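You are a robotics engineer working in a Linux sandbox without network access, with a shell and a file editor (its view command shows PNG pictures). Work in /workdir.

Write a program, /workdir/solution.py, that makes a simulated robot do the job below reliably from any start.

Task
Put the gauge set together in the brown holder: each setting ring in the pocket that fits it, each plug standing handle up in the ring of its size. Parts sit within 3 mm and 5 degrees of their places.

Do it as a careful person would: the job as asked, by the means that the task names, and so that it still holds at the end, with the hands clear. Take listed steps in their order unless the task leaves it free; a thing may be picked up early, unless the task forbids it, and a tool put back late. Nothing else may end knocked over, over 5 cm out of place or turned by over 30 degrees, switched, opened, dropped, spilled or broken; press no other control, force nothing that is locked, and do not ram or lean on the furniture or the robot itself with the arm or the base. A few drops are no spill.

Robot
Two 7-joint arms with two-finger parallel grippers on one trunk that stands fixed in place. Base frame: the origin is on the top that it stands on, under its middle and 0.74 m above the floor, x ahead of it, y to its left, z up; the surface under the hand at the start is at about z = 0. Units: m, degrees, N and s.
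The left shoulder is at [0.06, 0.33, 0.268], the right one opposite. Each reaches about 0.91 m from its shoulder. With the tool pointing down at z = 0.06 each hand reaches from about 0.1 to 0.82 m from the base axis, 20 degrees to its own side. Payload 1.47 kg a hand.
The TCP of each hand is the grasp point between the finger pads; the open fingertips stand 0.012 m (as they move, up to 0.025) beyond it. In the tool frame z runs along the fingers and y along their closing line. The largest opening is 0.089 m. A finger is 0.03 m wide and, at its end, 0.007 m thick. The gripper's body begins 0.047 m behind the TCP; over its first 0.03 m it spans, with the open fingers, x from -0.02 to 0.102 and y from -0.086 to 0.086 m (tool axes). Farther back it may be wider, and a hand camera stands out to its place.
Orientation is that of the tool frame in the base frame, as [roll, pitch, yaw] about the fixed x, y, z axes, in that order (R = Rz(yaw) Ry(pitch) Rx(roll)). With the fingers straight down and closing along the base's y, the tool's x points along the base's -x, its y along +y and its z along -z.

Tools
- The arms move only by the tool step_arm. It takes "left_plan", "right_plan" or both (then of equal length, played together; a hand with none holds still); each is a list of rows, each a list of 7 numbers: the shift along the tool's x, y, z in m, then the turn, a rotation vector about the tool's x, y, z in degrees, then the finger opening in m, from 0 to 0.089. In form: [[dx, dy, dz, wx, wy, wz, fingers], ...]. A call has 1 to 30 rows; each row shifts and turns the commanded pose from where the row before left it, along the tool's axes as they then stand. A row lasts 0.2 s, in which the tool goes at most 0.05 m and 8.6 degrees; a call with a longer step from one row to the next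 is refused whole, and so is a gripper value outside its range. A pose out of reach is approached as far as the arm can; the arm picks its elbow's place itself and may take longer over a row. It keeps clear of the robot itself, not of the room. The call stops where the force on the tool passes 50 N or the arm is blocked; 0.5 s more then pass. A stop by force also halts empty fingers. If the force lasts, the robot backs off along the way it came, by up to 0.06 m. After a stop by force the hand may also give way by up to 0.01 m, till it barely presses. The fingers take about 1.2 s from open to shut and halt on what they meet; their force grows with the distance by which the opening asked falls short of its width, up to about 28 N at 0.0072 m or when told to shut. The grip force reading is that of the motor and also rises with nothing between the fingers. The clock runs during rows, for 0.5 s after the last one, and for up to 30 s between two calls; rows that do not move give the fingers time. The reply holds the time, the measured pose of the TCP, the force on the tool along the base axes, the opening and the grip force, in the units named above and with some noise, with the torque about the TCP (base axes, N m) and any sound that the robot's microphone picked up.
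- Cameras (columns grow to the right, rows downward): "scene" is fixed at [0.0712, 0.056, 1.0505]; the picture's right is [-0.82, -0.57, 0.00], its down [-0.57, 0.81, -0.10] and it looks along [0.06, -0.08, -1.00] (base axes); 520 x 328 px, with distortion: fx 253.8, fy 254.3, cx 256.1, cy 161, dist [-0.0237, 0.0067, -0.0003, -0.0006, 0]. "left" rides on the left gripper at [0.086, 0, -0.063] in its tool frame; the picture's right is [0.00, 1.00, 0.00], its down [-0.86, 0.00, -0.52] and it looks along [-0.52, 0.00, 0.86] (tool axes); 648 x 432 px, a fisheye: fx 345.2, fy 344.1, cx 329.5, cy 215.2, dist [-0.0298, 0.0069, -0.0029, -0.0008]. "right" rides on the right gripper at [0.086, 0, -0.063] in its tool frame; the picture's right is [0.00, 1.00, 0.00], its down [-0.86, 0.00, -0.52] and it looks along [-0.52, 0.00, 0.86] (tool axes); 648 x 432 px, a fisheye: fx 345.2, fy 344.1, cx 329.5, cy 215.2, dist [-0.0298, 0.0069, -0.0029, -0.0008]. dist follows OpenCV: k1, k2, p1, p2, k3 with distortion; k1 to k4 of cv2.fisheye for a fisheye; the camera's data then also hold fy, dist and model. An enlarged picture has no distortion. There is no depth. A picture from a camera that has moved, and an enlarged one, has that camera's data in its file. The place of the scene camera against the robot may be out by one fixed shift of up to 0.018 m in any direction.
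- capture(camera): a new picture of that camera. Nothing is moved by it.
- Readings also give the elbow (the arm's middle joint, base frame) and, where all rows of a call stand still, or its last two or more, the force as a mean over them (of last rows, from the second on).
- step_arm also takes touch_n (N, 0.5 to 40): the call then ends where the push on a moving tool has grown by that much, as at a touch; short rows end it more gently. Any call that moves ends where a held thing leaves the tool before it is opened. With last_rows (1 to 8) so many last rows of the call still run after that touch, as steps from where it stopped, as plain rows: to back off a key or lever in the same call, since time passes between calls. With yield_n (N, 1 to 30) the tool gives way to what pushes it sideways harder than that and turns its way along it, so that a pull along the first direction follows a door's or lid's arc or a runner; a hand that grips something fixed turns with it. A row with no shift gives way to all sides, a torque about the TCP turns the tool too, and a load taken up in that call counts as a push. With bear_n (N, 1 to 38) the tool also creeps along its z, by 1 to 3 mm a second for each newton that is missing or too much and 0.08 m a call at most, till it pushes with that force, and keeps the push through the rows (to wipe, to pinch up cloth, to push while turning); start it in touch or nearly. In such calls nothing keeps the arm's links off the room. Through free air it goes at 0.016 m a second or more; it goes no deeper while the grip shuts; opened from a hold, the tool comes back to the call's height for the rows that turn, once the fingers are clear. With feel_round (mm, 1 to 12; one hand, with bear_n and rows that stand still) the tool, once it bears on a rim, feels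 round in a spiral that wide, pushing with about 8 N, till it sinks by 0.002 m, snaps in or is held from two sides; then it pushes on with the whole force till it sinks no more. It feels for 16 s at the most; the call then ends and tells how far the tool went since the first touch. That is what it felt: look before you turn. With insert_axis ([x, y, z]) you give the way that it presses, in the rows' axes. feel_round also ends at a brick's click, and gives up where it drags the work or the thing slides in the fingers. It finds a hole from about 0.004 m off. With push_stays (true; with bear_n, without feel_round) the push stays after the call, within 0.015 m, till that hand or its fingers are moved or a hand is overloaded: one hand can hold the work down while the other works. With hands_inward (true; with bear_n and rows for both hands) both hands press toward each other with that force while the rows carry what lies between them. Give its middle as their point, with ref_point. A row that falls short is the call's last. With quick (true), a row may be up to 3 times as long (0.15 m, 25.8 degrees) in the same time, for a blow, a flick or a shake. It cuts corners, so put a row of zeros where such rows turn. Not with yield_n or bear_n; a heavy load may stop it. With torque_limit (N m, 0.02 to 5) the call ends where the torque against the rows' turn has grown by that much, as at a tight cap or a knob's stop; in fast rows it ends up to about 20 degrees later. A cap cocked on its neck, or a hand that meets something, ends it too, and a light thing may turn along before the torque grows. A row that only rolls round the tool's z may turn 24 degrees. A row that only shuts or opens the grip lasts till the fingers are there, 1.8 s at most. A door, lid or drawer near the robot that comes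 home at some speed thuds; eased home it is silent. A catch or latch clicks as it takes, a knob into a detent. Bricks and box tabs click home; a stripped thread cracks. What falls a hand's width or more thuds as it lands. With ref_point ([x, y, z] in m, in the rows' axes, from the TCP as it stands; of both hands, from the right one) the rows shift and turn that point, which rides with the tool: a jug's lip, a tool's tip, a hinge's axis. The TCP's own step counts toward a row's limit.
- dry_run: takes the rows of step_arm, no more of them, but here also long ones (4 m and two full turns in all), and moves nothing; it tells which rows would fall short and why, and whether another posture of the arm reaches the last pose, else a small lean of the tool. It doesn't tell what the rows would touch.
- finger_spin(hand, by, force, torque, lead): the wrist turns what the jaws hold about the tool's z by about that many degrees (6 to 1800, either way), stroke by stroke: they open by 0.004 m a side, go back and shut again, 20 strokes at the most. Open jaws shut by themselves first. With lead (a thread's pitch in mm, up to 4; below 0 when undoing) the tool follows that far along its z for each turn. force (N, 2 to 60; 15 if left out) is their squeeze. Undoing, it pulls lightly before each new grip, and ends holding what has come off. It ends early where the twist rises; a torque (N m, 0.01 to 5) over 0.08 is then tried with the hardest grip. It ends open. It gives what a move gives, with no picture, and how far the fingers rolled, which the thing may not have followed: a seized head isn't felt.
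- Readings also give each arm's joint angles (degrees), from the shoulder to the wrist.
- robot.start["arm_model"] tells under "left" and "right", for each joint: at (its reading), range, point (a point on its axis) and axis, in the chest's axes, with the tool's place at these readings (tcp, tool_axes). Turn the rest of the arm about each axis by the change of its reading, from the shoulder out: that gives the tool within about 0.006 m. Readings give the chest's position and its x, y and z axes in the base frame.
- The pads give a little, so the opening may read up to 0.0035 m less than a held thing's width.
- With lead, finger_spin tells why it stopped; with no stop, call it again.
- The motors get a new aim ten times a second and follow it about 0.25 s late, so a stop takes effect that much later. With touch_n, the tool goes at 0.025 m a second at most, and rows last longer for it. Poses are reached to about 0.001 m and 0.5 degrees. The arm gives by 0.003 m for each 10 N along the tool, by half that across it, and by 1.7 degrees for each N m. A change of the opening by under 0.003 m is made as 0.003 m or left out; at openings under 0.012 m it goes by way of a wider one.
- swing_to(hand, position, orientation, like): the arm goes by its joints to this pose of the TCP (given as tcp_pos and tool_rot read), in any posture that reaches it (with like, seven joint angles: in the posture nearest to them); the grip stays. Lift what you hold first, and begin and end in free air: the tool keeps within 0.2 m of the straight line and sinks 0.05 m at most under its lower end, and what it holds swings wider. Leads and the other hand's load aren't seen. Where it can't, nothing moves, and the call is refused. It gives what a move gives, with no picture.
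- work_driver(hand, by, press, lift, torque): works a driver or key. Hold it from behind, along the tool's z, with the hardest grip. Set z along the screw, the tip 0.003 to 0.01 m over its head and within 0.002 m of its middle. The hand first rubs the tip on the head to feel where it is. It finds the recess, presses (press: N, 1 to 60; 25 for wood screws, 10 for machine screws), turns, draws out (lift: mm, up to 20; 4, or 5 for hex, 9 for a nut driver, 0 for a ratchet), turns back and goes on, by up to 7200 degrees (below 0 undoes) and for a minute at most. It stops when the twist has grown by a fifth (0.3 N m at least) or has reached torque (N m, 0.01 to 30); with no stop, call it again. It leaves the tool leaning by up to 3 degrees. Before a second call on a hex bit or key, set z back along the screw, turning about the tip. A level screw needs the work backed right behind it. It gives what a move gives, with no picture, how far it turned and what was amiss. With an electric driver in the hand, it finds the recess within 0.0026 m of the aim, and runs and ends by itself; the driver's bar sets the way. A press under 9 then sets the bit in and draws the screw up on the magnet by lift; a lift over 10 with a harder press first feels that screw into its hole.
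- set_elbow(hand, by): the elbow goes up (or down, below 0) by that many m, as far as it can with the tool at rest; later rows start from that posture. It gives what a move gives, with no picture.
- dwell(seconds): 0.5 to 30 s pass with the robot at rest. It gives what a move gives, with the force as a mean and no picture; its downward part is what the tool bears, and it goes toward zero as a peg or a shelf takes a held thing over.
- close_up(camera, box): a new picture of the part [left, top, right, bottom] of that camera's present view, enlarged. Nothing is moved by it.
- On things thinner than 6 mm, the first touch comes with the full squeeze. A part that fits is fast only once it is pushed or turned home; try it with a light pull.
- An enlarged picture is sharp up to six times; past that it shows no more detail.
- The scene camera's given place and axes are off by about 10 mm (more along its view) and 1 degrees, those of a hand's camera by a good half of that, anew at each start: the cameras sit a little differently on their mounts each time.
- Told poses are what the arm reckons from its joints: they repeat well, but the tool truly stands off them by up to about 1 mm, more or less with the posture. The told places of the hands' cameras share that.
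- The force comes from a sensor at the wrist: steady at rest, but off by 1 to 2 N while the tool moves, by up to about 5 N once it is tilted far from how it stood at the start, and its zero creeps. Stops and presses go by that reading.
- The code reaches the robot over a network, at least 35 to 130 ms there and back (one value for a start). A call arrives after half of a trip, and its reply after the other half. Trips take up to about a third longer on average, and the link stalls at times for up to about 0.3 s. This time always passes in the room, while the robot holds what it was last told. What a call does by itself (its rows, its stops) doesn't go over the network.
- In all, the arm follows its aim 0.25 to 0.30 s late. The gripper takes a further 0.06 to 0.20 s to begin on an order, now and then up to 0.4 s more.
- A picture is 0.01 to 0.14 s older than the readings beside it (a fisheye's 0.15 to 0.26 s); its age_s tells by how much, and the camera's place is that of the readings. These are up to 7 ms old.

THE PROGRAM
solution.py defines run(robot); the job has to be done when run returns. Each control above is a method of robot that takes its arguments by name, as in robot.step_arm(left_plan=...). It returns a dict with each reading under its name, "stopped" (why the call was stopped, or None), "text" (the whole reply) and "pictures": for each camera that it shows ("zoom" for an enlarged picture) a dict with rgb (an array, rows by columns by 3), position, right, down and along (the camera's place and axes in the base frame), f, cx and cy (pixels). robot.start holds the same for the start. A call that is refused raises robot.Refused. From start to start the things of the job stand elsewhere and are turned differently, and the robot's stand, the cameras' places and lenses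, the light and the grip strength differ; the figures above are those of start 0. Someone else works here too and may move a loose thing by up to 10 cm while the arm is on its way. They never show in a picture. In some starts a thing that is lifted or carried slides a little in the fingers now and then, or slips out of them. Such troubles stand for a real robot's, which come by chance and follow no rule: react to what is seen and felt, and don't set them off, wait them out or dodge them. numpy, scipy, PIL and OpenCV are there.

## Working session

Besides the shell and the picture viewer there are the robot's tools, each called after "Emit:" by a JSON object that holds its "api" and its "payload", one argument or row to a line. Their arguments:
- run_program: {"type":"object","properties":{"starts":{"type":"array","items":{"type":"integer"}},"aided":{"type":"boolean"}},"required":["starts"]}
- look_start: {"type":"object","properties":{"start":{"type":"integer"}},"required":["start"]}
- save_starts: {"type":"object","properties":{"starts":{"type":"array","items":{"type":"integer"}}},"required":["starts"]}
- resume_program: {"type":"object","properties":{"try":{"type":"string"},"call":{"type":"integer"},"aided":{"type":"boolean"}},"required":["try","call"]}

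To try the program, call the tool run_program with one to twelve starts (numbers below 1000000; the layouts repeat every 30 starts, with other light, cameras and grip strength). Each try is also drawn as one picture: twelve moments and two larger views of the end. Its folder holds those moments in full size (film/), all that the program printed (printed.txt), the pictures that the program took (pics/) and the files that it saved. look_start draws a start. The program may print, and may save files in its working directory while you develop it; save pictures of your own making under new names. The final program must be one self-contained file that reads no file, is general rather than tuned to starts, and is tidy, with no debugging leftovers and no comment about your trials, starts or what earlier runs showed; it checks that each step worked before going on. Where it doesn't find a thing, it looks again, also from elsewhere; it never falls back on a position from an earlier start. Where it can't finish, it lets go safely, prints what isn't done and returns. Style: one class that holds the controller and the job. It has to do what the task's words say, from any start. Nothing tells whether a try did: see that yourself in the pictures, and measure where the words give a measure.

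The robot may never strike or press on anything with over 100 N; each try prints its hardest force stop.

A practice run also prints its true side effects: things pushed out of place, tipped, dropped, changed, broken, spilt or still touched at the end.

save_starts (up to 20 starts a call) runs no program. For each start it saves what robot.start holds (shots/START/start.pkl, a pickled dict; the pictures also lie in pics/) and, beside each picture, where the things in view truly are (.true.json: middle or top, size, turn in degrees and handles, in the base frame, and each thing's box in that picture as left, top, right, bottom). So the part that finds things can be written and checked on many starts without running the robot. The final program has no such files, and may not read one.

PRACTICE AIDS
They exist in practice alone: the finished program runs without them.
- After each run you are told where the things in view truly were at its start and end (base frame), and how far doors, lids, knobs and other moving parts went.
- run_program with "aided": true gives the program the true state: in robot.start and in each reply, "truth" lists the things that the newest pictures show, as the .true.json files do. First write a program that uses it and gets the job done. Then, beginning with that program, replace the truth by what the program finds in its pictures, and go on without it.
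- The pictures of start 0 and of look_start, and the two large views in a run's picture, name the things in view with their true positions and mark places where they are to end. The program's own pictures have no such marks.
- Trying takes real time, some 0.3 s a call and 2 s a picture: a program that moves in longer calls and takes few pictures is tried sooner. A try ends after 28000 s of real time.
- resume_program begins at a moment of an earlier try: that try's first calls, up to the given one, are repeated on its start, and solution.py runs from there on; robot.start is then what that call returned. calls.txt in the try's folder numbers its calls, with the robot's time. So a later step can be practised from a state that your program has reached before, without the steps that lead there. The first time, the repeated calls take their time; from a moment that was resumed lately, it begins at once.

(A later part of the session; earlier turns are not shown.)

```bash
cd /workdir; cat dev/p2_motion.py
```

```text
class GaugeSetJob:
    """Controller and job. A step that fails raises RuntimeError, and the job recovers from it."""

    def __init__(self, robot):
        self.robot = robot
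        self.troubles = (RuntimeError, robot.Refused)
        self.state = robot.start
        self.opening = dict.fromkeys(HANDS, OPEN)
        self.aim = {hand: self.pose(hand) for hand in HANDS}
        self.load = dict.fromkeys(HANDS)
        self.arms = {hand: self.arm_model(hand) for hand in HANDS}
        self.mount = {hand: np.zeros(6) for hand in HANDS}
        self.camera = {}
        for hand in HANDS:
            view = self.make_view(hand, robot.start["pictures"][hand])
            position, axes = view.tool
            self.camera[hand] = Record(offset=(view.origin - position) @ axes,
                                       along=view.axes[:, 2] @ axes, wide=view)
        self.terrain = np.full((len(MAP_X), len(MAP_Y)), CLUTTER_HEIGHT)
        self.overviews = []
        self.table = Record(front=0.66, right=-0.56, left=0.5)
        self.pockets = None
        self.parts = [Record(kind=kind, size=size, pose=None, last_seen=None, grasp=None, grip=None,
                             tries=0, plans=[], doubted=False, done=False)
                      for kind in ("ring", "plug") for size in SIZES]

    # Kinematics

    def pose(self, hand):
        axes = Rotation.from_euler("xyz", self.state[f"{hand}_tool_rot"], degrees=True)
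        return np.array(self.state[f"{hand}_tcp_pos"], float), axes.as_matrix()

    def joints(self, hand):
        return np.radians(self.state[f"{hand}_joint angles"])

    def arm_model(self, hand):
        model = self.state["arm_model"][hand]
        chest = np.array(self.state["chest position"])
        axes = unit(np.array(model["axis"]))
        low, high = np.radians(model["range"]).T
        return Record(at=np.radians(model["at"]), low=low, high=high, axes=axes,
                      points=chest + model["point"], tcp=chest + model["tcp"],
                      tool=np.array(model["tool_axes"]).T,
                      skew=np.array([np.cross(np.eye(3), axis) for axis in axes]))

    def forward(self, hand, q):
        """TCP, tool axes, joint points and joint axes for a batch of postures."""
        arm = self.arms[hand]
        rotation, shift = np.tile(np.eye(3), (len(q), 1, 1)), np.zeros((len(q), 3))
        points, axes = np.empty((2, len(q), 7, 3))
        for i, skew in enumerate(arm.skew):
            points[:, i] = rotation @ arm.points[i] + shift
            axes[:, i] = rotation @ arm.axes[i]
            angle = (q[:, i] - arm.at[i])[:, None, None]
            rotation = rotation @ (np.eye(3) + np.sin(angle) * skew + (1 - np.cos(angle)) * (skew @ skew))
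            shift = points[:, i] - rotation @ arm.points[i]
        return rotation @ arm.tcp + shift, rotation @ arm.tool, points, axes

    def inverse(self, hand, positions, axes, seeds, steps=30):
        """Postures near the seeds that reach a batch of poses, and which of them do reach."""
        arm, q = self.arms[hand], seeds
        for step in range(steps + 1):
            tcp, tool, points, joint_axes = self.forward(hand, q)
            error = np.hstack([positions - tcp, 0.25 * rotvec_of(axes @ tool.transpose(0, 2, 1))])
            miss = np.linalg.norm(error, axis=1)
            if step == steps or miss.max() < 3e-4:
                return q, miss < 1e-3
            jacobian = np.concatenate([np.cross(joint_axes, tcp[:, None] - points), 0.25 * joint_axes], 2)
            pull = (jacobian @ error[..., None])[..., 0]
            jacobian[((q < arm.low + 0.03) & (pull < 0)) | ((q > arm.high - 0.03) & (pull > 0))] = 0
            normal = jacobian.transpose(0, 2, 1) @ jacobian + 2e-4 * np.eye(6)
            change = (jacobian @ np.linalg.solve(normal, error[..., None]))[..., 0]
            change *= np.minimum(1, 0.4 / (np.abs(change).max(axis=1, keepdims=True) + 1e-9))
            q = np.clip(q + change, arm.low + 0.02, arm.high - 0.02)

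    def clearances(self, hand, q):
        """Gaps of a batch of postures to the robot itself, to the walls and to the table."""
        tcp, tool, points, axes = self.forward(hand, q)
        shoulder, upper, elbow, wrist = (points[:, None, i] for i in (0, 2, 3, 4))
        forearm = wrist + SIDE[hand] * axes[:, None, 4] * np.array([0, 0.08, 0.16])[:, None]
        centres = np.concatenate([tcp[:, None] + HAND_SPHERES[:, :3] @ tool.transpose(0, 2, 1), forearm], 1)
        radii = np.r_[HAND_SPHERES[:, 3], 0.055, 0.045, 0.045]
        housing = 0.04 * axes[:, None, 1]
        capsules = [(shoulder * [1, 1, 0], shoulder - 0.1 * UP, 0.074), (shoulder - 0.1 * UP, shoulder, 0.063),
                    (shoulder - housing, shoulder + housing, 0.053),
                    (shoulder, shoulder + 0.6 * (upper - shoulder), 0.05)]
        capsules += [(np.array(a), np.array(b), radius) for a, b, radius in MAST]
        capsules += self.parked_capsules(OTHER[hand])
        robot = np.min([segment_distance(centres, a, b) - radii - radius for a, b, radius in capsules], (0, 2))
        outline = np.concatenate([centres, elbow], axis=1)
        margin = np.r_[np.maximum(radii, 0.04), 0.075]
        return robot, (self.wall_gap(outline) - margin).min(axis=1), (outline[..., 2] - margin).min(axis=1)

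    def parked_capsules(self, hand):
        """Capsules (end, end, radius) that stand for an arm in its parking posture."""
        tcp, _, points, _ = self.forward(hand, PARKED[None])
        shoulder, upper, elbow, wrist = points[0, [0, 2, 3, 4]]
        inward = np.array([0, -SIDE[hand], 0])
        return [(shoulder * [1, 1, 0], shoulder, 0.075), (shoulder - 0.04 * inward, shoulder + 0.09 * inward, 0.065),
                (shoulder + 0.09 * inward, upper, 0.055), (elbow, wrist, 0.075), (wrist, tcp[0], 0.075)]

    def wall_gap(self, points):
        """Distance of points from the walls, and from the far left corner with its notice board."""
        x, y, table = points[..., 0], points[..., 1], self.table
        return np.min([table.front - x, y - table.right, np.maximum(table.left - y, table.front - 0.29 - x)], axis=0)

    def posture_cost(self, hand, q):
        """Low for postures with the elbow up, the joints off their ends and room all round."""
        arm = self.arms[hand]
        robot, walls, _ = self.clearances(hand, q)
        points = self.forward(hand, q)[2]
        elbow, wrist = points[:, 3] - points[:, 0], points[:, 4] - points[:, 0]
        swivel = np.sum(elbow * unit(np.cross(wrist, UP)), axis=1)
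        slack = np.minimum(q - arm.low, arm.high - q) / np.radians([35, 20, 35, 12, 12, 20, 50])
        cost = (swivel / 0.14) ** 2 + 1.5 * (np.abs(q[:, 4]) > 1.6) + 2 * (np.abs(q[:, 2]) > 1.6)
        cost += 2 * np.sum(np.clip(1 - slack, 0, 1) ** 2, axis=1)
        cost += 3 * np.clip(1 - q[:, 3] / 0.7, 0, 1) + 10 * np.clip(-elbow[:, 2] / 0.1, 0, None)
        cost += 5 * np.clip(1 - robot / 0.02, 0, None) ** 2 + 5 * np.clip(1 - walls / 0.04, 0, None) ** 2
        return np.where((robot > -0.012) & (walls > -0.01), cost, np.inf)

    def rank(self, hand, options, moving=True):
        """Options (pose, hover, cost) that the hand can take, cheapest first, each with its posture."""
        if not options:
            return []
        seeds = np.array([[swivel, -0.4, -swivel, 2.3, roll * np.sign(spin), -1.1 if roll else 1.1, spin]
                          for swivel in (0, 0.5, -0.5, 1.1, -1.1) for spin in (-1.8, 1.8)
                          for roll in (0, 2.8, -2.8)])
        index = np.repeat(np.arange(len(options)), len(seeds))
        positions, axes = (np.array([option.pose[k] for option in options])[index] for k in (0, 1))
        hovers = np.array([option.hover for option in options])[index]
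        q = np.tile(seeds, (len(options), 1))
        reach = positions - self.arms[hand].points[0]
        q[:, 0] -= SIDE[hand] * np.arctan2(reach[:, 1], reach[:, 0])
        q, reached = self.inverse(hand, positions, axes, q)
        if not reached.any():
            return []
        q, index = q[reached], index[reached]
        above, reached = self.inverse(hand, hovers[reached], axes[reached], q, steps=12)
        cost = np.maximum(self.posture_cost(hand, q), self.posture_cost(hand, above))
        cost += np.array([option.cost for option in options])[index]
        if moving:
            cost += 0.15 * np.linalg.norm(above - self.joints(hand), axis=1)
        ranked = {}
        for i in np.argsort(cost):
            family = (index[i], wrist_turn(above[i]))
            if reached[i] and np.isfinite(cost[i]) and family not in ranked:
                ranked[family] = Record(**{**vars(options[index[i]]), "hand": hand,
                                           "cost": cost[i], "posture": above[i]})
        return list(ranked.values())

    # Motion

    def rows(self, hand, poses, step=0.04, degrees=8.0):
        """Plan rows that take the commanded pose through the given poses in straight lines."""
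        rows, (position, axes) = [], self.aim[hand]
        for goal, goal_axes in poses:
            rotvec = rotvec_of(axes.T @ goal_axes)
            count = int(max(np.linalg.norm(goal - position) / step, np.degrees(np.linalg.norm(rotvec)) / degrees)) + 1
            for i in range(count):
                shift = (goal - position) @ axes @ turn(rotvec * i / count)
                rows.append((np.r_[shift, np.degrees(rotvec)] / count).tolist() + [self.opening[hand]])
            position, axes = goal, goal_axes
        return rows

    def still(self, hand, count=1):
        return [[0.0] * 6 + [self.opening[hand]]] * count

    def take_reply(self, hand, reply, aim):
        """Store the readings; the aim stands for the commanded pose while the tool is close to it."""
        self.state = reply
        position, axes = self.pose(hand)
        near = np.linalg.norm(aim[0] - position) < 0.002
        aligned = np.linalg.norm(rotvec_of(aim[1].T @ axes)) < 0.015
        self.aim[hand] = (aim[0] if near else position, aim[1] if aligned else axes)
        return reply["stopped"]

    def move(self, hand, *poses, step=0.04, **options):
        """Go through the poses; returns why the hand was stopped, or None."""
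        rows = self.rows(hand, poses, step) + ([] if options else self.still(hand))
        for first in range(0, len(rows), 30):
            reply = self.robot.step_arm(**{f"{hand}_plan": rows[first:first + 30]}, **options)
            if self.take_reply(hand, reply, poses[-1]):
                return reply["stopped"]
        return None

    def go(self, hand, *poses, **options):
        """A move through free air, which has to arrive."""
        stopped = self.move(hand, *poses, **options)
        if stopped or np.linalg.norm(self.pose(hand)[0] - poses[-1][0]) > 0.006:
            raise RuntimeError(f"the {hand} hand did not arrive: {stopped or 'out of reach'}")

    def set_fingers(self, hand, opening):
        self.opening[hand] = float(np.clip(opening, 0, OPEN))
        reply = self.robot.step_arm(**{f"{hand}_plan": self.still(hand, 2)})
        self.take_reply(hand, reply, self.aim[hand])
        return reply[f"{hand}_width"]

    def dry_run(self, hand, poses, step=0.06, degrees=25.0):
        rows = self.rows(hand, poses, step, degrees)
        if len(rows) > 30:
            return self.dry_run(hand, poses, step * 1.5, degrees * 1.5)
        return self.robot.dry_run(**{f"{hand}_plan": rows})["text"]

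    def in_reach(self, hand, *poses):
        return "fall short" not in self.dry_run(hand, poses)

    def lowest_point(self, hand, axes):
        """How far the hand and its load reach below the TCP at an orientation."""
        points = self.hand_points(self.state[f"{hand}_width"])
        if self.load[hand]:
            points = np.vstack([points, self.load[hand].grip[0]])
        return -(points @ axes[2]).min()

    def rise(self, hand, height):
        """Lift until the lowest point of hand and load is at a height; give way where the robot is in the way."""
        position, axes = self.aim[hand]
        lift = height + self.lowest_point(hand, axes) - position[2]
        if lift < 0.004:
            return
        away = [unit((position - self.arms[side].points[0]) * [1, 1, 0]) for side in HANDS]
        drifts = (np.zeros(3), -axes[:, 2] * [1, 1, 0], *away, np.array([1.0, 0, 0]))
        for straight, slope in ((min(lift, 0.03), 0.6), (0.0, 1.2)):
            for drift in drifts:
                path = [(position + straight * UP, axes), (position + lift * UP + (lift - straight) * slope * drift, axes)]
                if self.in_reach(hand, *path):
                    return self.go(hand, *path, step=0.025)
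        raise RuntimeError(f"the {hand} hand found no way up")

    def swing(self, hand, pose, posture):
        orientation = Rotation.from_matrix(pose[1]).as_euler("xyz", degrees=True)
        try:
            reply = self.robot.swing_to(hand=hand, position=pose[0].tolist(), orientation=orientation.tolist(),
                                        like=np.degrees(posture).tolist())
        except self.robot.Refused:
            return False
        if self.take_reply(hand, reply, pose):
            raise RuntimeError(f"the {hand} hand was stopped on its way: {reply['stopped']}")
        return True

    def swing_is_clear(self, hand, posture):
        """Whether turning the joints evenly to a posture keeps off the robot, the walls and the things."""
        robot, walls, table = self.clearances(hand, np.linspace(self.joints(hand), posture, 16))
        return (robot.min() > min(robot[0], robot[-1], 0.01) - 0.008
                and walls.min() > min(walls[0], walls[-1], 0.03) - 0.01
                and table.min() > min(table[0], table[-1]) - 0.025)

    def travel(self, hand, pose, posture):
        """Swing to a pose high over the table, by way of a raised arm if the direct way is not clear.

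        A wrist that has to flip is nearly straightened on the way.
        """
        self.rise(hand, SWING_HEIGHT)
        flips = wrist_turn(posture) != wrist_turn(self.joints(hand))
        for roll, bend, spin in (self.joints(hand)[4:], posture[4:]):
            if self.swing_is_clear(hand, posture) and self.swing(hand, pose, posture):
                return True
            raised = np.array([0.45, -0.4, 0, 2.35, roll, np.clip(bend, -0.35, 0.35), spin] if flips else
                              [0.45, -0.1, 0, 1.8, roll, bend, spin])
            tcp, tool = self.forward(hand, raised[None])[:2]
            self.swing(hand, (tcp[0], tool[0]), raised)
        return self.swing(hand, pose, posture)

    def visit(self, hand, options, tries=6):
        """Go to the hover point of the best option from which the hand gets on to its pose."""
        for option in self.rank(hand, options)[:tries]:
            if self.travel(hand, (option.hover, option.pose[1]), option.posture):
                if option.hover is option.pose[0]:
                    return True
                if self.in_reach(hand, option.pose):
                    self.go(hand, option.pose)
                    return True
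        return False

    def park(self, hand):
        """Take the hand high up to its own side, out of the other one's way."""
        tcp, tool = self.forward(hand, PARKED[None])[:2]
        if np.linalg.norm(self.pose(hand)[0] - tcp[0]) > 0.02 and not self.travel(hand, (tcp[0], tool[0]), PARKED):
            raise RuntimeError(f"the {hand} hand found no way to its side")

    def hand_points(self, opening):
        """Points on the outside of the fingers, gripper body, camera and wrist, in tool axes."""
        tip, half = fingertip(opening), opening / 2
        fingers = [[x, side * (half + y), tip - z] for x in (-0.015, 0, 0.015) for side in (-1, 1)
                   for y, z in ((0.001, 0), (0.008, 0), (0.016, 0.02), (0.03, 0.045))]
        body = [[x, y, -0.047] for x in (-0.02, 0.02) for y in (-0.07, -0.035, 0, 0.035, 0.07)]
        camera = [[x, y, z] for x in (0.07, 0.102) for y in (-0.02, 0.02) for z in (-0.047, -0.08)]
        wrist = [0.048 * circle(8) - z * UP for z in (0.1, 0.15, 0.2, 0.25)]
        return np.vstack([fingers, body, camera, *wrist])

    # Pictures

    def make_view(self, hand, picture):
        left, _, right = np.linalg.svd(np.array([picture[k] for k in ("right", "down", "along")]).T)
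        fisheye = picture.get("model") == "fisheye"
        view = Record(hand=hand, rgb=picture["rgb"], features={}, tool=self.pose(hand),
                      told=(np.array(picture["position"], float), left @ right),
                      focal=np.array([picture["f"], picture.get("fy", picture["f"])]),
                      centre=np.array([picture["cx"], picture["cy"]]),
                      dist=np.r_[np.array(picture["dist"])[::-1], 1] if fisheye else None)
        self.apply_mount(view, self.mount[hand])
        view.hidden = self.finger_mask(view) if fisheye else np.zeros(view.rgb.shape[:2], bool)
        return view

    @staticmethod
    def apply_mount(view, mount):
        """Correct the told camera pose by a shift and a turn in the camera's own axes."""
        view.origin = view.told[0] + view.told[1] @ mount[:3]
        view.axes = view.told[1] @ turn(mount[3:])

    def finger_mask(self, view):
        """Pixels of a whole picture that show the fingers or lie outside the lens's circle."""
        width = self.state[f"{view.hand}_width"]
        mask = (cv2.dilate(view.rgb.max(axis=2), np.ones((5, 5))) < 4).astype(np.uint8)
        for side in (-1, 1):
            corners = np.array([[x, side * (width / 2 + y), fingertip(width) - z] for x in (-0.02, 0.02)
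                                for y, z in ((-0.006, -0.006), (0.016, -0.006), (-0.006, 0.08), (0.045, 0.07))])
            outline = project(view, view.tool[0] + corners @ view.tool[1].T)
            cv2.fillConvexPoly(mask, cv2.convexHull(outline.astype(np.int32)), 1)
        return cv2.dilate(mask, np.ones((9, 9))) > 0

    def picture(self, hand):
        return self.make_view(hand, self.robot.capture(camera=hand)["pictures"][hand])

    def close_up(self, hand, points):
        """An enlarged picture that takes in the given points of the base frame."""
        wide = self.camera[hand].wide
        position, axes = self.pose(hand)
        self.apply_mount(wide, self.mount[hand])
        pixels = project(wide, wide.tool[0] + (points - position) @ axes @ wide.tool[1].T)
        size = np.array(wide.rgb.shape[1::-1])
        half = np.clip(np.ptp(pixels, axis=0).max() / 2 + 6, 54, size[1] / 2)
        middle = np.clip((pixels.min(axis=0) + pixels.max(axis=0)) / 2, half, size - half)
        box = np.r_[middle - half, middle + half].astype(int).tolist()
        return self.make_view(hand, self.robot.close_up(camera=hand, box=box)["pictures"]["zoom"])

    def aim_camera(self, hand, target, distance, yaws, pitch, costs=None):
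        """Bring the camera to a distance from a point, looking at it, at one of the yaws."""
        camera, options = self.camera[hand], []
        for i, yaw in enumerate(yaws):
            axes = tool_axes(yaw, pitch)
            position = target - axes @ (camera.offset + distance * camera.along)
            lift = SWING_HEIGHT + self.lowest_point(hand, axes) - position[2]
            options.append(Record(pose=(position, axes), hover=position + lift * UP if lift > 0 else position,
                                  cost=0 if costs is None else costs[i]))
        if not self.visit(hand, options, tries=4):
            return False
        self.set_fingers(hand, OPEN)
        return True

    # The table and the holder

    def overview(self, hand):
        """A whole picture, which also adds to the map."""
        self.overviews.append(self.picture(hand))
        self.chart(self.overviews[-1])
        return self.overviews[-1]

    def chart(self, view):
        """Mark where a view shows the bare table. The walls are taken to stand at its edges."""
        grid = level_grid(MAP_X, MAP_Y, 0.0)
        steep = np.linalg.norm(grid[..., :2] - view.origin[:2], axis=-1) < 2 * view.origin[2]
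        colour = np.nan_to_num(sample(feature(view, "table"), project(view, grid))) * steep
        if (colour > 0.2).any():
            self.terrain[colour > max(0.2, 0.5 * np.median(colour[colour > 0.2]))] = 0.0
        wide = ndimage.binary_opening(self.terrain == 0, np.ones((9, 9)))
        table = self.table
        table.front = np.max(MAP_X[wide.any(axis=1)] - 0.01, initial=table.front)
        table.right = np.min(MAP_Y[wide.any(axis=0)] + 0.01, initial=table.right)
        far_strip = wide[np.abs(table.front - 0.16 - MAP_X) < 0.04]
        table.left = np.max(MAP_Y[far_strip.all(axis=0)] - 0.01, initial=table.left)

    def scan(self, hand, attempt=0):
        """Overlapping pictures of the hand's half of the table; each attempt looks from other places."""
        self.park(OTHER[hand])
        shift, yaw = ((0.0, 180), (0.05, 140), (-0.04, 220))[attempt % 3]
        views = []
        for y in (-0.06, -0.30, -0.54) if hand == "right" else (0.16, 0.34):
            for x, pitch in ((0.22, 3), (0.46, 36)):
                target = np.array([x + shift, max(y + shift, self.table.right + 0.18), 0.0])
                if self.aim_camera(hand, target, 0.40 - abs(shift), (yaw - 15, yaw, yaw + 15), pitch, (0.5, 0, 0.5)):
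                    views.append(self.overview(hand))
        return views

    @staticmethod
    def felt_patches(view):
        """Middle and radius of each round patch of red felt in a view."""
        cell = 0.001
        xs, ys = (np.arange(c - 0.45, c + 0.45, cell) for c in view.origin[:2])
        felt = np.nan_to_num(sample(feature(view, "felt"), project(view, level_grid(xs, ys, HOLDER_TOP))))
        mask = ndimage.binary_opening(ndimage.gaussian_filter(felt, 1.0) > 0.5, np.ones((5, 5)))
        patches = []
        for contour in cv2.findContours(mask.astype(np.uint8), cv2.RETR_EXTERNAL, cv2.CHAIN_APPROX_NONE)[0]:
            (j, i), radius = cv2.minEnclosingCircle(contour)
            if 0.012 < radius * cell < 0.035 and cv2.contourArea(contour) > 0.65 * np.pi * radius ** 2:
                patches.append(np.array([xs[0] + i * cell, ys[0] + j * cell, radius * cell]))
        return patches

    def find_pockets(self, views):
        """Rough middles of the pockets, smallest first; None unless the views show a row of all five."""
        patches = np.array([patch for view in views for patch in self.felt_patches(view)]).reshape(-1, 3)
        close = np.linalg.norm(patches[:, None, :2] - patches[:, :2], axis=-1) < 0.02
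        pockets = [np.median(patches[close[i]], axis=0) for i in peaks(patches, close.sum(axis=1), 0, 0.035, 5)]
        if len(pockets) < len(BORES):
            return None
        pockets = np.array(sorted(pockets, key=lambda pocket: pocket[2]))
        gaps = np.linalg.norm(np.diff(pockets[:, :2], axis=0), axis=1) - POCKET_RADII[1:] - POCKET_RADII[:-1]
        return pockets[:, :2] if np.abs(pockets[:, 2] - POCKET_RADII).max() < 0.005 and gaps.max() < 0.04 else None

    @staticmethod
    def pocket_rim(view, middle, radius, reach):
        """Rays to a pocket's rim near a guess, with the middle that they give; None if it isn't seen."""
        outward = circle(72)
        middle = np.r_[middle[:2], HOLDER_TOP]
        for reach in (reach, 0.0015):
            pixels = project(view, middle + radius * outward)
            normals = project(view, middle + (radius + reach) * outward) - pixels
            span = np.median(np.linalg.norm(normals, axis=1))
            offsets, rise = find_steps(feature(view, "light"), pixels, unit(normals), min(span, 30))
            seen = rise > 0.1
            if seen.mean() < 0.45:
                return None
            directions = rays(view, (pixels + offsets[:, None] * unit(normals))[seen])
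            points = meet_level(view, directions, HOLDER_TOP)[:, :2]
            fit = least_squares(lambda c: np.linalg.norm(points - c[:2], axis=1) - c[2], np.r_[middle[:2], radius],
                                loss="cauchy", f_scale=0.0003, x_scale=0.001)
            middle[:2] = fit.x[:2]
        good = np.abs(fit.fun) < 0.0006
        if good.sum() < 0.45 * len(outward) or abs(fit.x[2] - radius) > 0.003:
            return None
        return Record(rays=directions[good], middle=middle, share=good.sum() / len(outward))

    def calibrate(self, hand, views):
        """Add looks at the pockets from all round to the views; fit their places and the camera's mounting."""
        self.park(OTHER[hand])
        nearest = self.pockets[np.argsort(np.linalg.norm(self.pockets - [0.3, 0.2 * SIDE[hand]], axis=1))]
        wanted = len(views) + 5
        for yaw, pitch, which in ((0, 0, 1), (80, 25, 2), (180, -5, 0), (280, 25, 2), (330, 20, 0),
                                  (130, 0, 1), (230, 0, 2), (30, 10, 0), (180, 20, 1)):
            target = np.r_[nearest[which], HOLDER_TOP]
            if len(views) < wanted and self.aim_camera(hand, target, 0.21, (yaw - 20, yaw, yaw + 20), pitch, (0.3, 0, 0.3)):
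                views.append(self.overview(hand))
        sightings = []
        for view in views:
            for patch in self.felt_patches(view):
                distance = np.linalg.norm(self.pockets - patch[:2], axis=1)
                size = distance.argmin()
                rim = self.pocket_rim(view, patch, POCKET_RADII[size], 0.005)
                steep = np.linalg.norm(patch[:2] - view.origin[:2]) < 0.9 * view.origin[2]
                if distance[size] < 0.026 and steep and rim and rim.share > 0.75:
                    sightings.append(Record(view=view, size=size, rays=rim.rays[::2]))
        if len({id(sighting.view) for sighting in sightings}) < 4:
            raise RuntimeError(f"the {hand} camera sees too little of the holder")

        def residuals(x):
            pockets, errors = x[6:].reshape(-1, 2), []
            for sighting in sightings:
                self.apply_mount(sighting.view, x[:6])
                points = meet_level(sighting.view, sighting.rays, HOLDER_TOP)
                radii = np.linalg.norm(points[:, :2] - pockets[sighting.size], axis=1)
                errors.append((radii - radii.mean()) * 0.2 / np.linalg.norm(points - sighting.view.origin, axis=1))
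            return np.concatenate(errors + [0.03 * x[:6], 0.01 * (pockets - self.pockets).ravel()])

        fit = least_squares(residuals, np.r_[np.zeros(6), self.pockets.ravel()],
                            loss="soft_l1", f_scale=0.0005, x_scale=0.01)
        if np.median(np.abs(fit.fun)) > 0.001:
            raise RuntimeError(f"the {hand} camera's pictures of the holder disagree")
        self.mount[hand], self.pockets = fit.x[:6], fit.x[6:].reshape(-1, 2)
        self.terrain[:] = CLUTTER_HEIGHT
        for view in self.overviews:
            self.apply_mount(view, self.mount[view.hand])
            self.chart(view)

    def heights(self, skip=None):
        """Map of the heights of all that stands on the table, but for one part."""
        off_holder = segment_distance(level_grid(MAP_X, MAP_Y, 0.0), *np.c_[self.pockets[[0, -1]], [0, 0]])
        heights = np.where(off_holder < 0.065, np.minimum(self.terrain, HOLDER_TOP), self.terrain)
        heights = ndimage.grey_opening(heights, 3)
        heights[off_holder < POCKET_RADII[-1] + 0.008] = HOLDER_TOP
        for part in self.parts:
            if part.pose is not None and part is not skip:
                inside = self.footprint(part, 0.002)
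                heights[inside] = np.maximum(heights[inside], outline_of(part.kind, part.size, part.pose)[:, 2].max())
        return heights

    @staticmethod
    def footprint(part, margin):
        """Cells of the map within a margin of a part."""
        foot, axes = part.pose
        radius, height = (RING_DIAMETERS[part.size] / 2, RING_HEIGHT) if part.kind == "ring" else (0.011, PLUG_HEIGHT)
        ends = np.array([foot, foot + height * axes[:, 2]]) * [1, 1, 0]
        return segment_distance(level_grid(MAP_X, MAP_Y, 0.0), *ends) < radius + margin

    @staticmethod
    def overlap(heights, points):
        """How far points reach below the heights of a map."""
        i = np.clip(np.rint((points[..., 0] - MAP_X[0]) / CELL).astype(int), 0, len(MAP_X) - 1)
        j = np.clip(np.rint((points[..., 1] - MAP_Y[0]) / CELL).astype(int), 0, len(MAP_Y) - 1)
        return heights[i, j] - points[..., 2]
```

```bash
cd /workdir; sed -n 1,280p dev/p3_job.py
```

```text
    # Finding the parts

    def part(self, kind, size):
        return next(part for part in self.parts if (part.kind, part.size) == (kind, size))

    def plug_places(self):
        return [middle_of("plug", part.pose) for part in self.parts if part.kind == "plug" and part.pose is not None]

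    def is_known(self, seed):
        """Whether a seed is just a part whose place is known, as its view shows it."""
        back = TO_BAND * (seed.kind == "plug")
        sight = unit(seed.middle - back * seed.axis - seed.view.origin)
        marks = [middle_of(part.kind, part.pose) - back * part.pose[1][:, 2]
                 for part in self.parts if part.kind == seed.kind and part.pose is not None]
        return any(np.linalg.norm(np.cross(mark - seed.view.origin, sight)) < 0.014 for mark in marks)

    def look_at(self, seed, others, avoid):
        """Bring a camera to a seed, from a side where no other plug is in line and away from yaws to avoid."""
        yaws = np.arange(0, 360, 20)
        sights = np.c_[np.cos(np.radians(yaws)), np.sin(np.radians(yaws)), 0 * yaws]
        costs = np.zeros(len(yaws))
        for other in others:
            offset = (other - seed.middle) * [1, 1, 0]
            if 0.025 < np.linalg.norm(offset) < 0.12:
                costs[np.linalg.norm(np.cross(sights, offset), axis=1) < 0.028] = 5
        for sight in avoid:
            costs += 6 * (sights @ sight > 0.7)
        upright_plug = seed.kind == "plug" and seed.axis[2] > 0.9
        for hand in HANDS[::-1] if seed.middle[1] > 0.07 else HANDS:
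            self.park(OTHER[hand])
            for pitch in (-18, -5) if upright_plug else (15, 0):
                if self.aim_camera(hand, seed.middle - 0.01 * UP, 0.21, yaws, pitch, costs):
                    avoid.append(unit(self.pose(hand)[1] @ self.camera[hand].along * [1, 1, 0]))
                    return hand
        return None

    def inspect(self, seed, seeds, lying):
        """Pose and size of the part that a seed stands for, or None; adds what else is seen to the seeds."""
        others = self.plug_places() + [s.middle for s in seeds if s.kind == "plug" and s.score > 1.1]
        likely = np.array([1.0 if self.part(seed.kind, size).pose is None else 0.3 for size in SIZES])
        avoid, evidence = [], np.zeros(len(BORES))
        for _ in range(3):
            hand = self.look_at(seed, others, avoid)
            if hand is None:
                return None
            fresh = [s for s in seeds_in(self.overview(hand), seed.kind, lying) if not self.is_known(s)]
            seeds += fresh
            near = [s for s in fresh if np.linalg.norm(s.middle[:2] - seed.middle[:2]) < 0.035]
            if not near:
                return None
            seed = max(near, key=lambda s: s.score)
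            guess = pose_at(seed.kind, seed.middle, align(UP, seed.axis))
            view = self.close_up(hand, outline_of(seed.kind, SIZES[-1], guess, 0.008))
            if seed.kind == "ring":
                fit = measure_ring(view, seed.middle, seed.axis, SIZES, 0.006)
                if fit.share > 0.6:
                    return fit
            else:
                fit = measure_plug(view, seed.middle, seed.axis, likely.argmax(), 0.008)
                middle, axis = middle_of("plug", fit.pose), fit.pose[1][:, 2]
                fits = [measure_plug(view, middle, axis, size, 0.004) if fit.share > 0.4 else fit for size in SIZES]
                shown = np.array([plug_size_evidence(view, fit) * (fit.share > 0.5) for fit in fits])
                if axis[2] < 0.7:   # highlights on a lying head look like the flanks of a thinner one
                    shown[:np.flatnonzero(shown >= 0.3 * shown.max())[-1]] = 0
                evidence += likely * shown
                fit = fits[evidence.argmax()]
                if fit.share > 0.6 and evidence.max() > max(0.1, 1.8 * np.sort(evidence)[-2]):
                    return fit
            if seed.score < 0.9:
                return None
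        return None

    def identify(self, kind, views, least=0.8, lying=False):
        """Inspect the seeds of a kind in the views, down to a least score, until no such part is missing."""
        seeds, spent = [seed for view in views for seed in seeds_in(view, kind, lying)], []
        for _ in range(14):
            seeds = sorted((s for s in seeds if s.score > least and self.wall_gap(s.middle) > 0 and not self.is_known(s)
                            and all(np.linalg.norm(s.middle[:2] - place[:2]) > 0.022 for place in spent)),
                           key=lambda s: s.score)
            if not seeds or all(part.pose is not None for part in self.parts if part.kind == kind):
                return
            seed = seeds.pop()
            fit = self.inspect(seed, seeds, lying)
            spent.append(middle_of(kind, fit.pose) if fit else seed.middle)
            if fit and not self.part(kind, fit.size).done:
                self.note_pose(self.part(kind, fit.size), fit.pose)

    def note_pose(self, part, pose):
        """Keep a part's pose; its first place is taken out of the map of other things. A raised plug is in its stand."""
        part.pose = pose
        if part.last_seen is None:
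            in_stand = part.kind == "plug" and pose[0][2] > STAND_FLOOR / 2
            inside = self.footprint(part, 0.05 if in_stand else 0.008)
            self.terrain[inside] = np.minimum(self.terrain[inside], STAND_TOP * in_stand)

    def survey(self):
        """Find the holder, calibrate both cameras on it, and find the parts."""
        views = []
        for attempt in range(3):
            views += self.scan("right", attempt)
            self.pockets = self.find_pockets(views)
            if self.pockets is not None:
                break
        else:
            raise RuntimeError("the holder was not found")
        self.calibrate("right", views)
        left = self.scan("left")
        self.calibrate("left", left)
        for kind in ("ring", "plug"):
            self.identify(kind, views + left)

    def lookouts(self, near):
        """Sets of views, each with the least score of a seed worth a look: round a place, then all over the table."""
        avoid = []
        for attempt, least in enumerate((1.1, 0.8, 0.8)):
            for _ in range(0 if near is None else 2):
                hand = self.look_at(Record(kind="ring", middle=np.r_[near[:2], 0.12]), [], avoid)
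                if hand:
                    yield [self.overview(hand)], least
            for hand in HANDS[::-1] if near is not None and near[1] > 0.07 else HANDS:
                yield self.scan(hand, attempt), least

    def search(self, part):
        for views, least in self.lookouts(part.last_seen):
            self.identify(part.kind, views, least, lying=True)
            if part.pose is not None:
                return
        raise RuntimeError("it was not found")

    # Planning grasps

    def seat(self, part):
        return np.r_[self.pockets[part.size], POCKET_FLOOR]

    @staticmethod
    def grasps(part):
        """Groups of grasps of a part, cheapest first. With those that are not for standing it up, a lying plug is shifted."""
        axes, plug, lying = part.pose[1], part.kind == "plug", tilt_of(part.pose[1]) > 45
        width = HANDLE_FLATS[part.size] if plug else RING_DIAMETERS[part.size]
        lean = align(UP, axes[:, 2])
        for pitch, cost in PITCHES["lying" if lying else part.kind]:
            first = np.sign(pitch) * lean[2] if lying else axes[:, 0] @ lean
            group = []
            for step in range(1 if lying else 24):
                tool = lean @ tool_axes(yaw_of(first) + 15 * step, pitch)
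                awkward = (0, 3, 6, 3)[step % 4] * plug + 30 * abs(tool[2, 1])
                group.append(Record(axes=tool, along=0.055, width=width, stands=True, cost=cost + awkward))
            yield group
        holds = ((0, 0.055, width), (0, 0.012, BORES[part.size]), (90, PLUG_HEIGHT / 2, PLUG_HEIGHT))
        for pitch, cost in PITCHES["shifted"] if lying else ():
            yield [Record(axes=tool_axes(yaw_of(axes[:, 2]) + yaw + back, pitch), along=along, width=across,
                          stands=False, cost=cost) for yaw, along, across in holds for back in (0, 180)]

    @staticmethod
    def grasp_pose(part, grasp):
        """Where the tool takes a part, with the fingertips clear of what it rests on or will be set into."""
        foot, axis, axes = part.pose[0], part.pose[1][:, 2], grasp.axes
        if part.kind == "ring":
            tips = foot + (HOLDER_TOP - POCKET_FLOOR + 0.0017 + 0.015 * abs(axis @ axes[:, 0])) * axis
        else:
            point = foot + grasp.along * axis
            tips = point + 0.015 * axes[:, 2]
            if tilt_of(part.pose[1]) > 45:
                tips[2] = max(point[2] - 0.009, 0.002) + 0.015 * abs(axes[2, 0])
        return tips + grasp.aside * np.cross(axes[:, 1], UP) - fingertip(grasp.width) * axes[:, 2], axes

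    def appraise(self, part, options):
        """Give options a hover point, and make them dearer the closer the hand comes to other things."""
        heights = self.heights(part)
        maps = [ndimage.maximum_filter(heights, size) for size in (1, 3, 5, 9)]
        for option in options:
            position, axes = option.pose
            placed = position + self.hand_points(option.opening) @ axes.T
            option.cost += np.dot([np.clip(self.overlap(m, placed).max() / 0.004, 0, 1) for m in maps], (22, 8, 3, 1.5))
            lift = SWING_HEIGHT - min(placed[:, 2].min(), part.pose[0][2] if part.pose else POCKET_FLOOR)
            option.hover = position + lift * UP - max(lift - 0.07, 0) * axes[:, 2] * [1, 1, 0]
            for arm in self.arms.values():
                away = (option.hover - arm.points[0]) * [1, 1, 0]
                option.hover += max(0.2 - np.linalg.norm(away), 0) * unit(unit(away) + [0.7, 0, 0])
        return options

    def pick_options(self, part, grasps):
        """Options for rank(): each grasp with its cheapest approach."""
        options = [Record(**{**vars(grasp), "cost": grasp.cost + cost}, opening=min(grasp.width + room, OPEN), aside=aside)
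                   for grasp in grasps for room, aside, cost in APPROACHES]
        for option in options:
            option.pose = self.grasp_pose(part, option)
        self.appraise(part, options)
        return [min(options[i:i + len(APPROACHES)], key=lambda option: option.cost)
                for i in range(0, len(options), len(APPROACHES))]

    def place_options(self, part, grasp, grip, foot):
        """Options for rank(): ways to stand a part upright on a spot, given its pose in the tool's frame."""
        level = align(tool_axes(0) @ grip[1][:, 2], UP) @ tool_axes(0)
        orientations = [turn(yaw * UP) @ level for yaw in np.radians(np.arange(0, 360, 15))]
        return self.appraise(part, [Record(pose=(foot - axes @ grip[0], axes), opening=grasp.width + RELEASE, cost=0)
                                    for axes in orientations])

    @staticmethod
    def seen_from(tool, pose):
        """A pose in the frame of the tool."""
        return (pose[0] - tool[0]) @ tool[1], tool[1].T @ pose[1]

    @staticmethod
    def distrust(part, plan):
        """Extra cost of a grasp that is like those already tried on a part."""
        return sum(7 * (old.hand == plan.hand and wrist_turn(old.posture) == wrist_turn(plan.posture))
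                   + 8 * (abs(old.pose[1][:, 1] @ plan.pose[1][:, 1]) > 0.9) for old in part.plans)

    def plan_grasp(self, part):
        """The best grasp of a part, or None; it is direct if the same hand can go on to seat the part."""
        best = None
        for grasps in self.grasps(part):
            if best and best.cost < min(grasp.cost for grasp in grasps) + 3:
                break
            options = self.pick_options(part, grasps)
            for hand in HANDS:
                picks, places = self.rank(hand, options), []
                if picks and picks[0].stands:
                    grip = self.seen_from(picks[0].pose, part.pose)
                    places = self.rank(hand, self.place_options(part, picks[0], grip, self.seat(part)), moving=False)
                for pick in picks:
                    onward = [place.cost + 0.3 * np.linalg.norm(place.posture - pick.posture) for place in places
                              if wrist_turn(place.posture) == wrist_turn(pick.posture)]
                    pick.direct = min(onward, default=np.inf) < DETOUR_COST
                    pick.cost += min(onward + [DETOUR_COST]) + self.distrust(part, pick)
                    if best is None or pick.cost < best.cost:
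                        best = pick
        return best

    # Handling a part

    def lifted(self, hand, pose, height):
        """A pose raised until the lowest point of hand and load is at a height."""
        return pose[0] + max(height + self.lowest_point(hand, pose[1]) - pose[0][2], 0) * UP, pose[1]

    def measure(self, hand, part, pose, floor, reach):
        """Fit a part to a close view of a pose that it may have."""
        view = self.close_up(hand, outline_of(part.kind, part.size, pose, reach + 0.002))
        middle = middle_of(part.kind, pose)
        if part.kind == "ring":
            return measure_ring(view, middle, pose[1][:, 2], [part.size], reach, floor)
        return measure_plug(view, middle, pose[1][:, 2], part.size, reach)

    def remeasure(self, hand, part):
        """Measure a part again where it is believed to be; it counts as missing if it isn't there."""
        fit = self.measure(hand, part, part.pose, 0.0, 0.01)
        if fit.share < 0.5:
            self.lose(part, middle_of(part.kind, part.pose))
            raise RuntimeError("it is no longer where it was")
        part.pose = fit.pose

    @staticmethod
    def lose(part, place):
        part.pose, part.last_seen, part.plans, part.done = None, place, [], False

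    def holds(self, hand):
        part = self.load[hand]
        return part is not None and -0.004 < self.state[f"{hand}_width"] - part.grasp.width < 0.004

    def reach_for(self, part):
        """Bring an open hand over a part; returns the plan that is followed."""
        for _ in range(6):
            plan = self.plan_grasp(part)
            if plan is None:
                break
            part.plans.append(plan)
            hand = plan.hand
            self.park(OTHER[hand])
            above = self.lifted(hand, plan.pose, CLEAR_HEIGHT)
            if self.travel(hand, (plan.hover, plan.pose[1]), plan.posture) and self.in_reach(hand, above, plan.pose):
                self.opening[hand] = plan.opening
                self.go(hand, above)
                return plan
        raise RuntimeError("no hand can reach it")

    def feel_down(self, hand, goal):
        """Go gently to a grasp; a touch just short of it comes from what the part rests on."""
        if self.move(hand, goal, step=0.005, touch_n=4):
```

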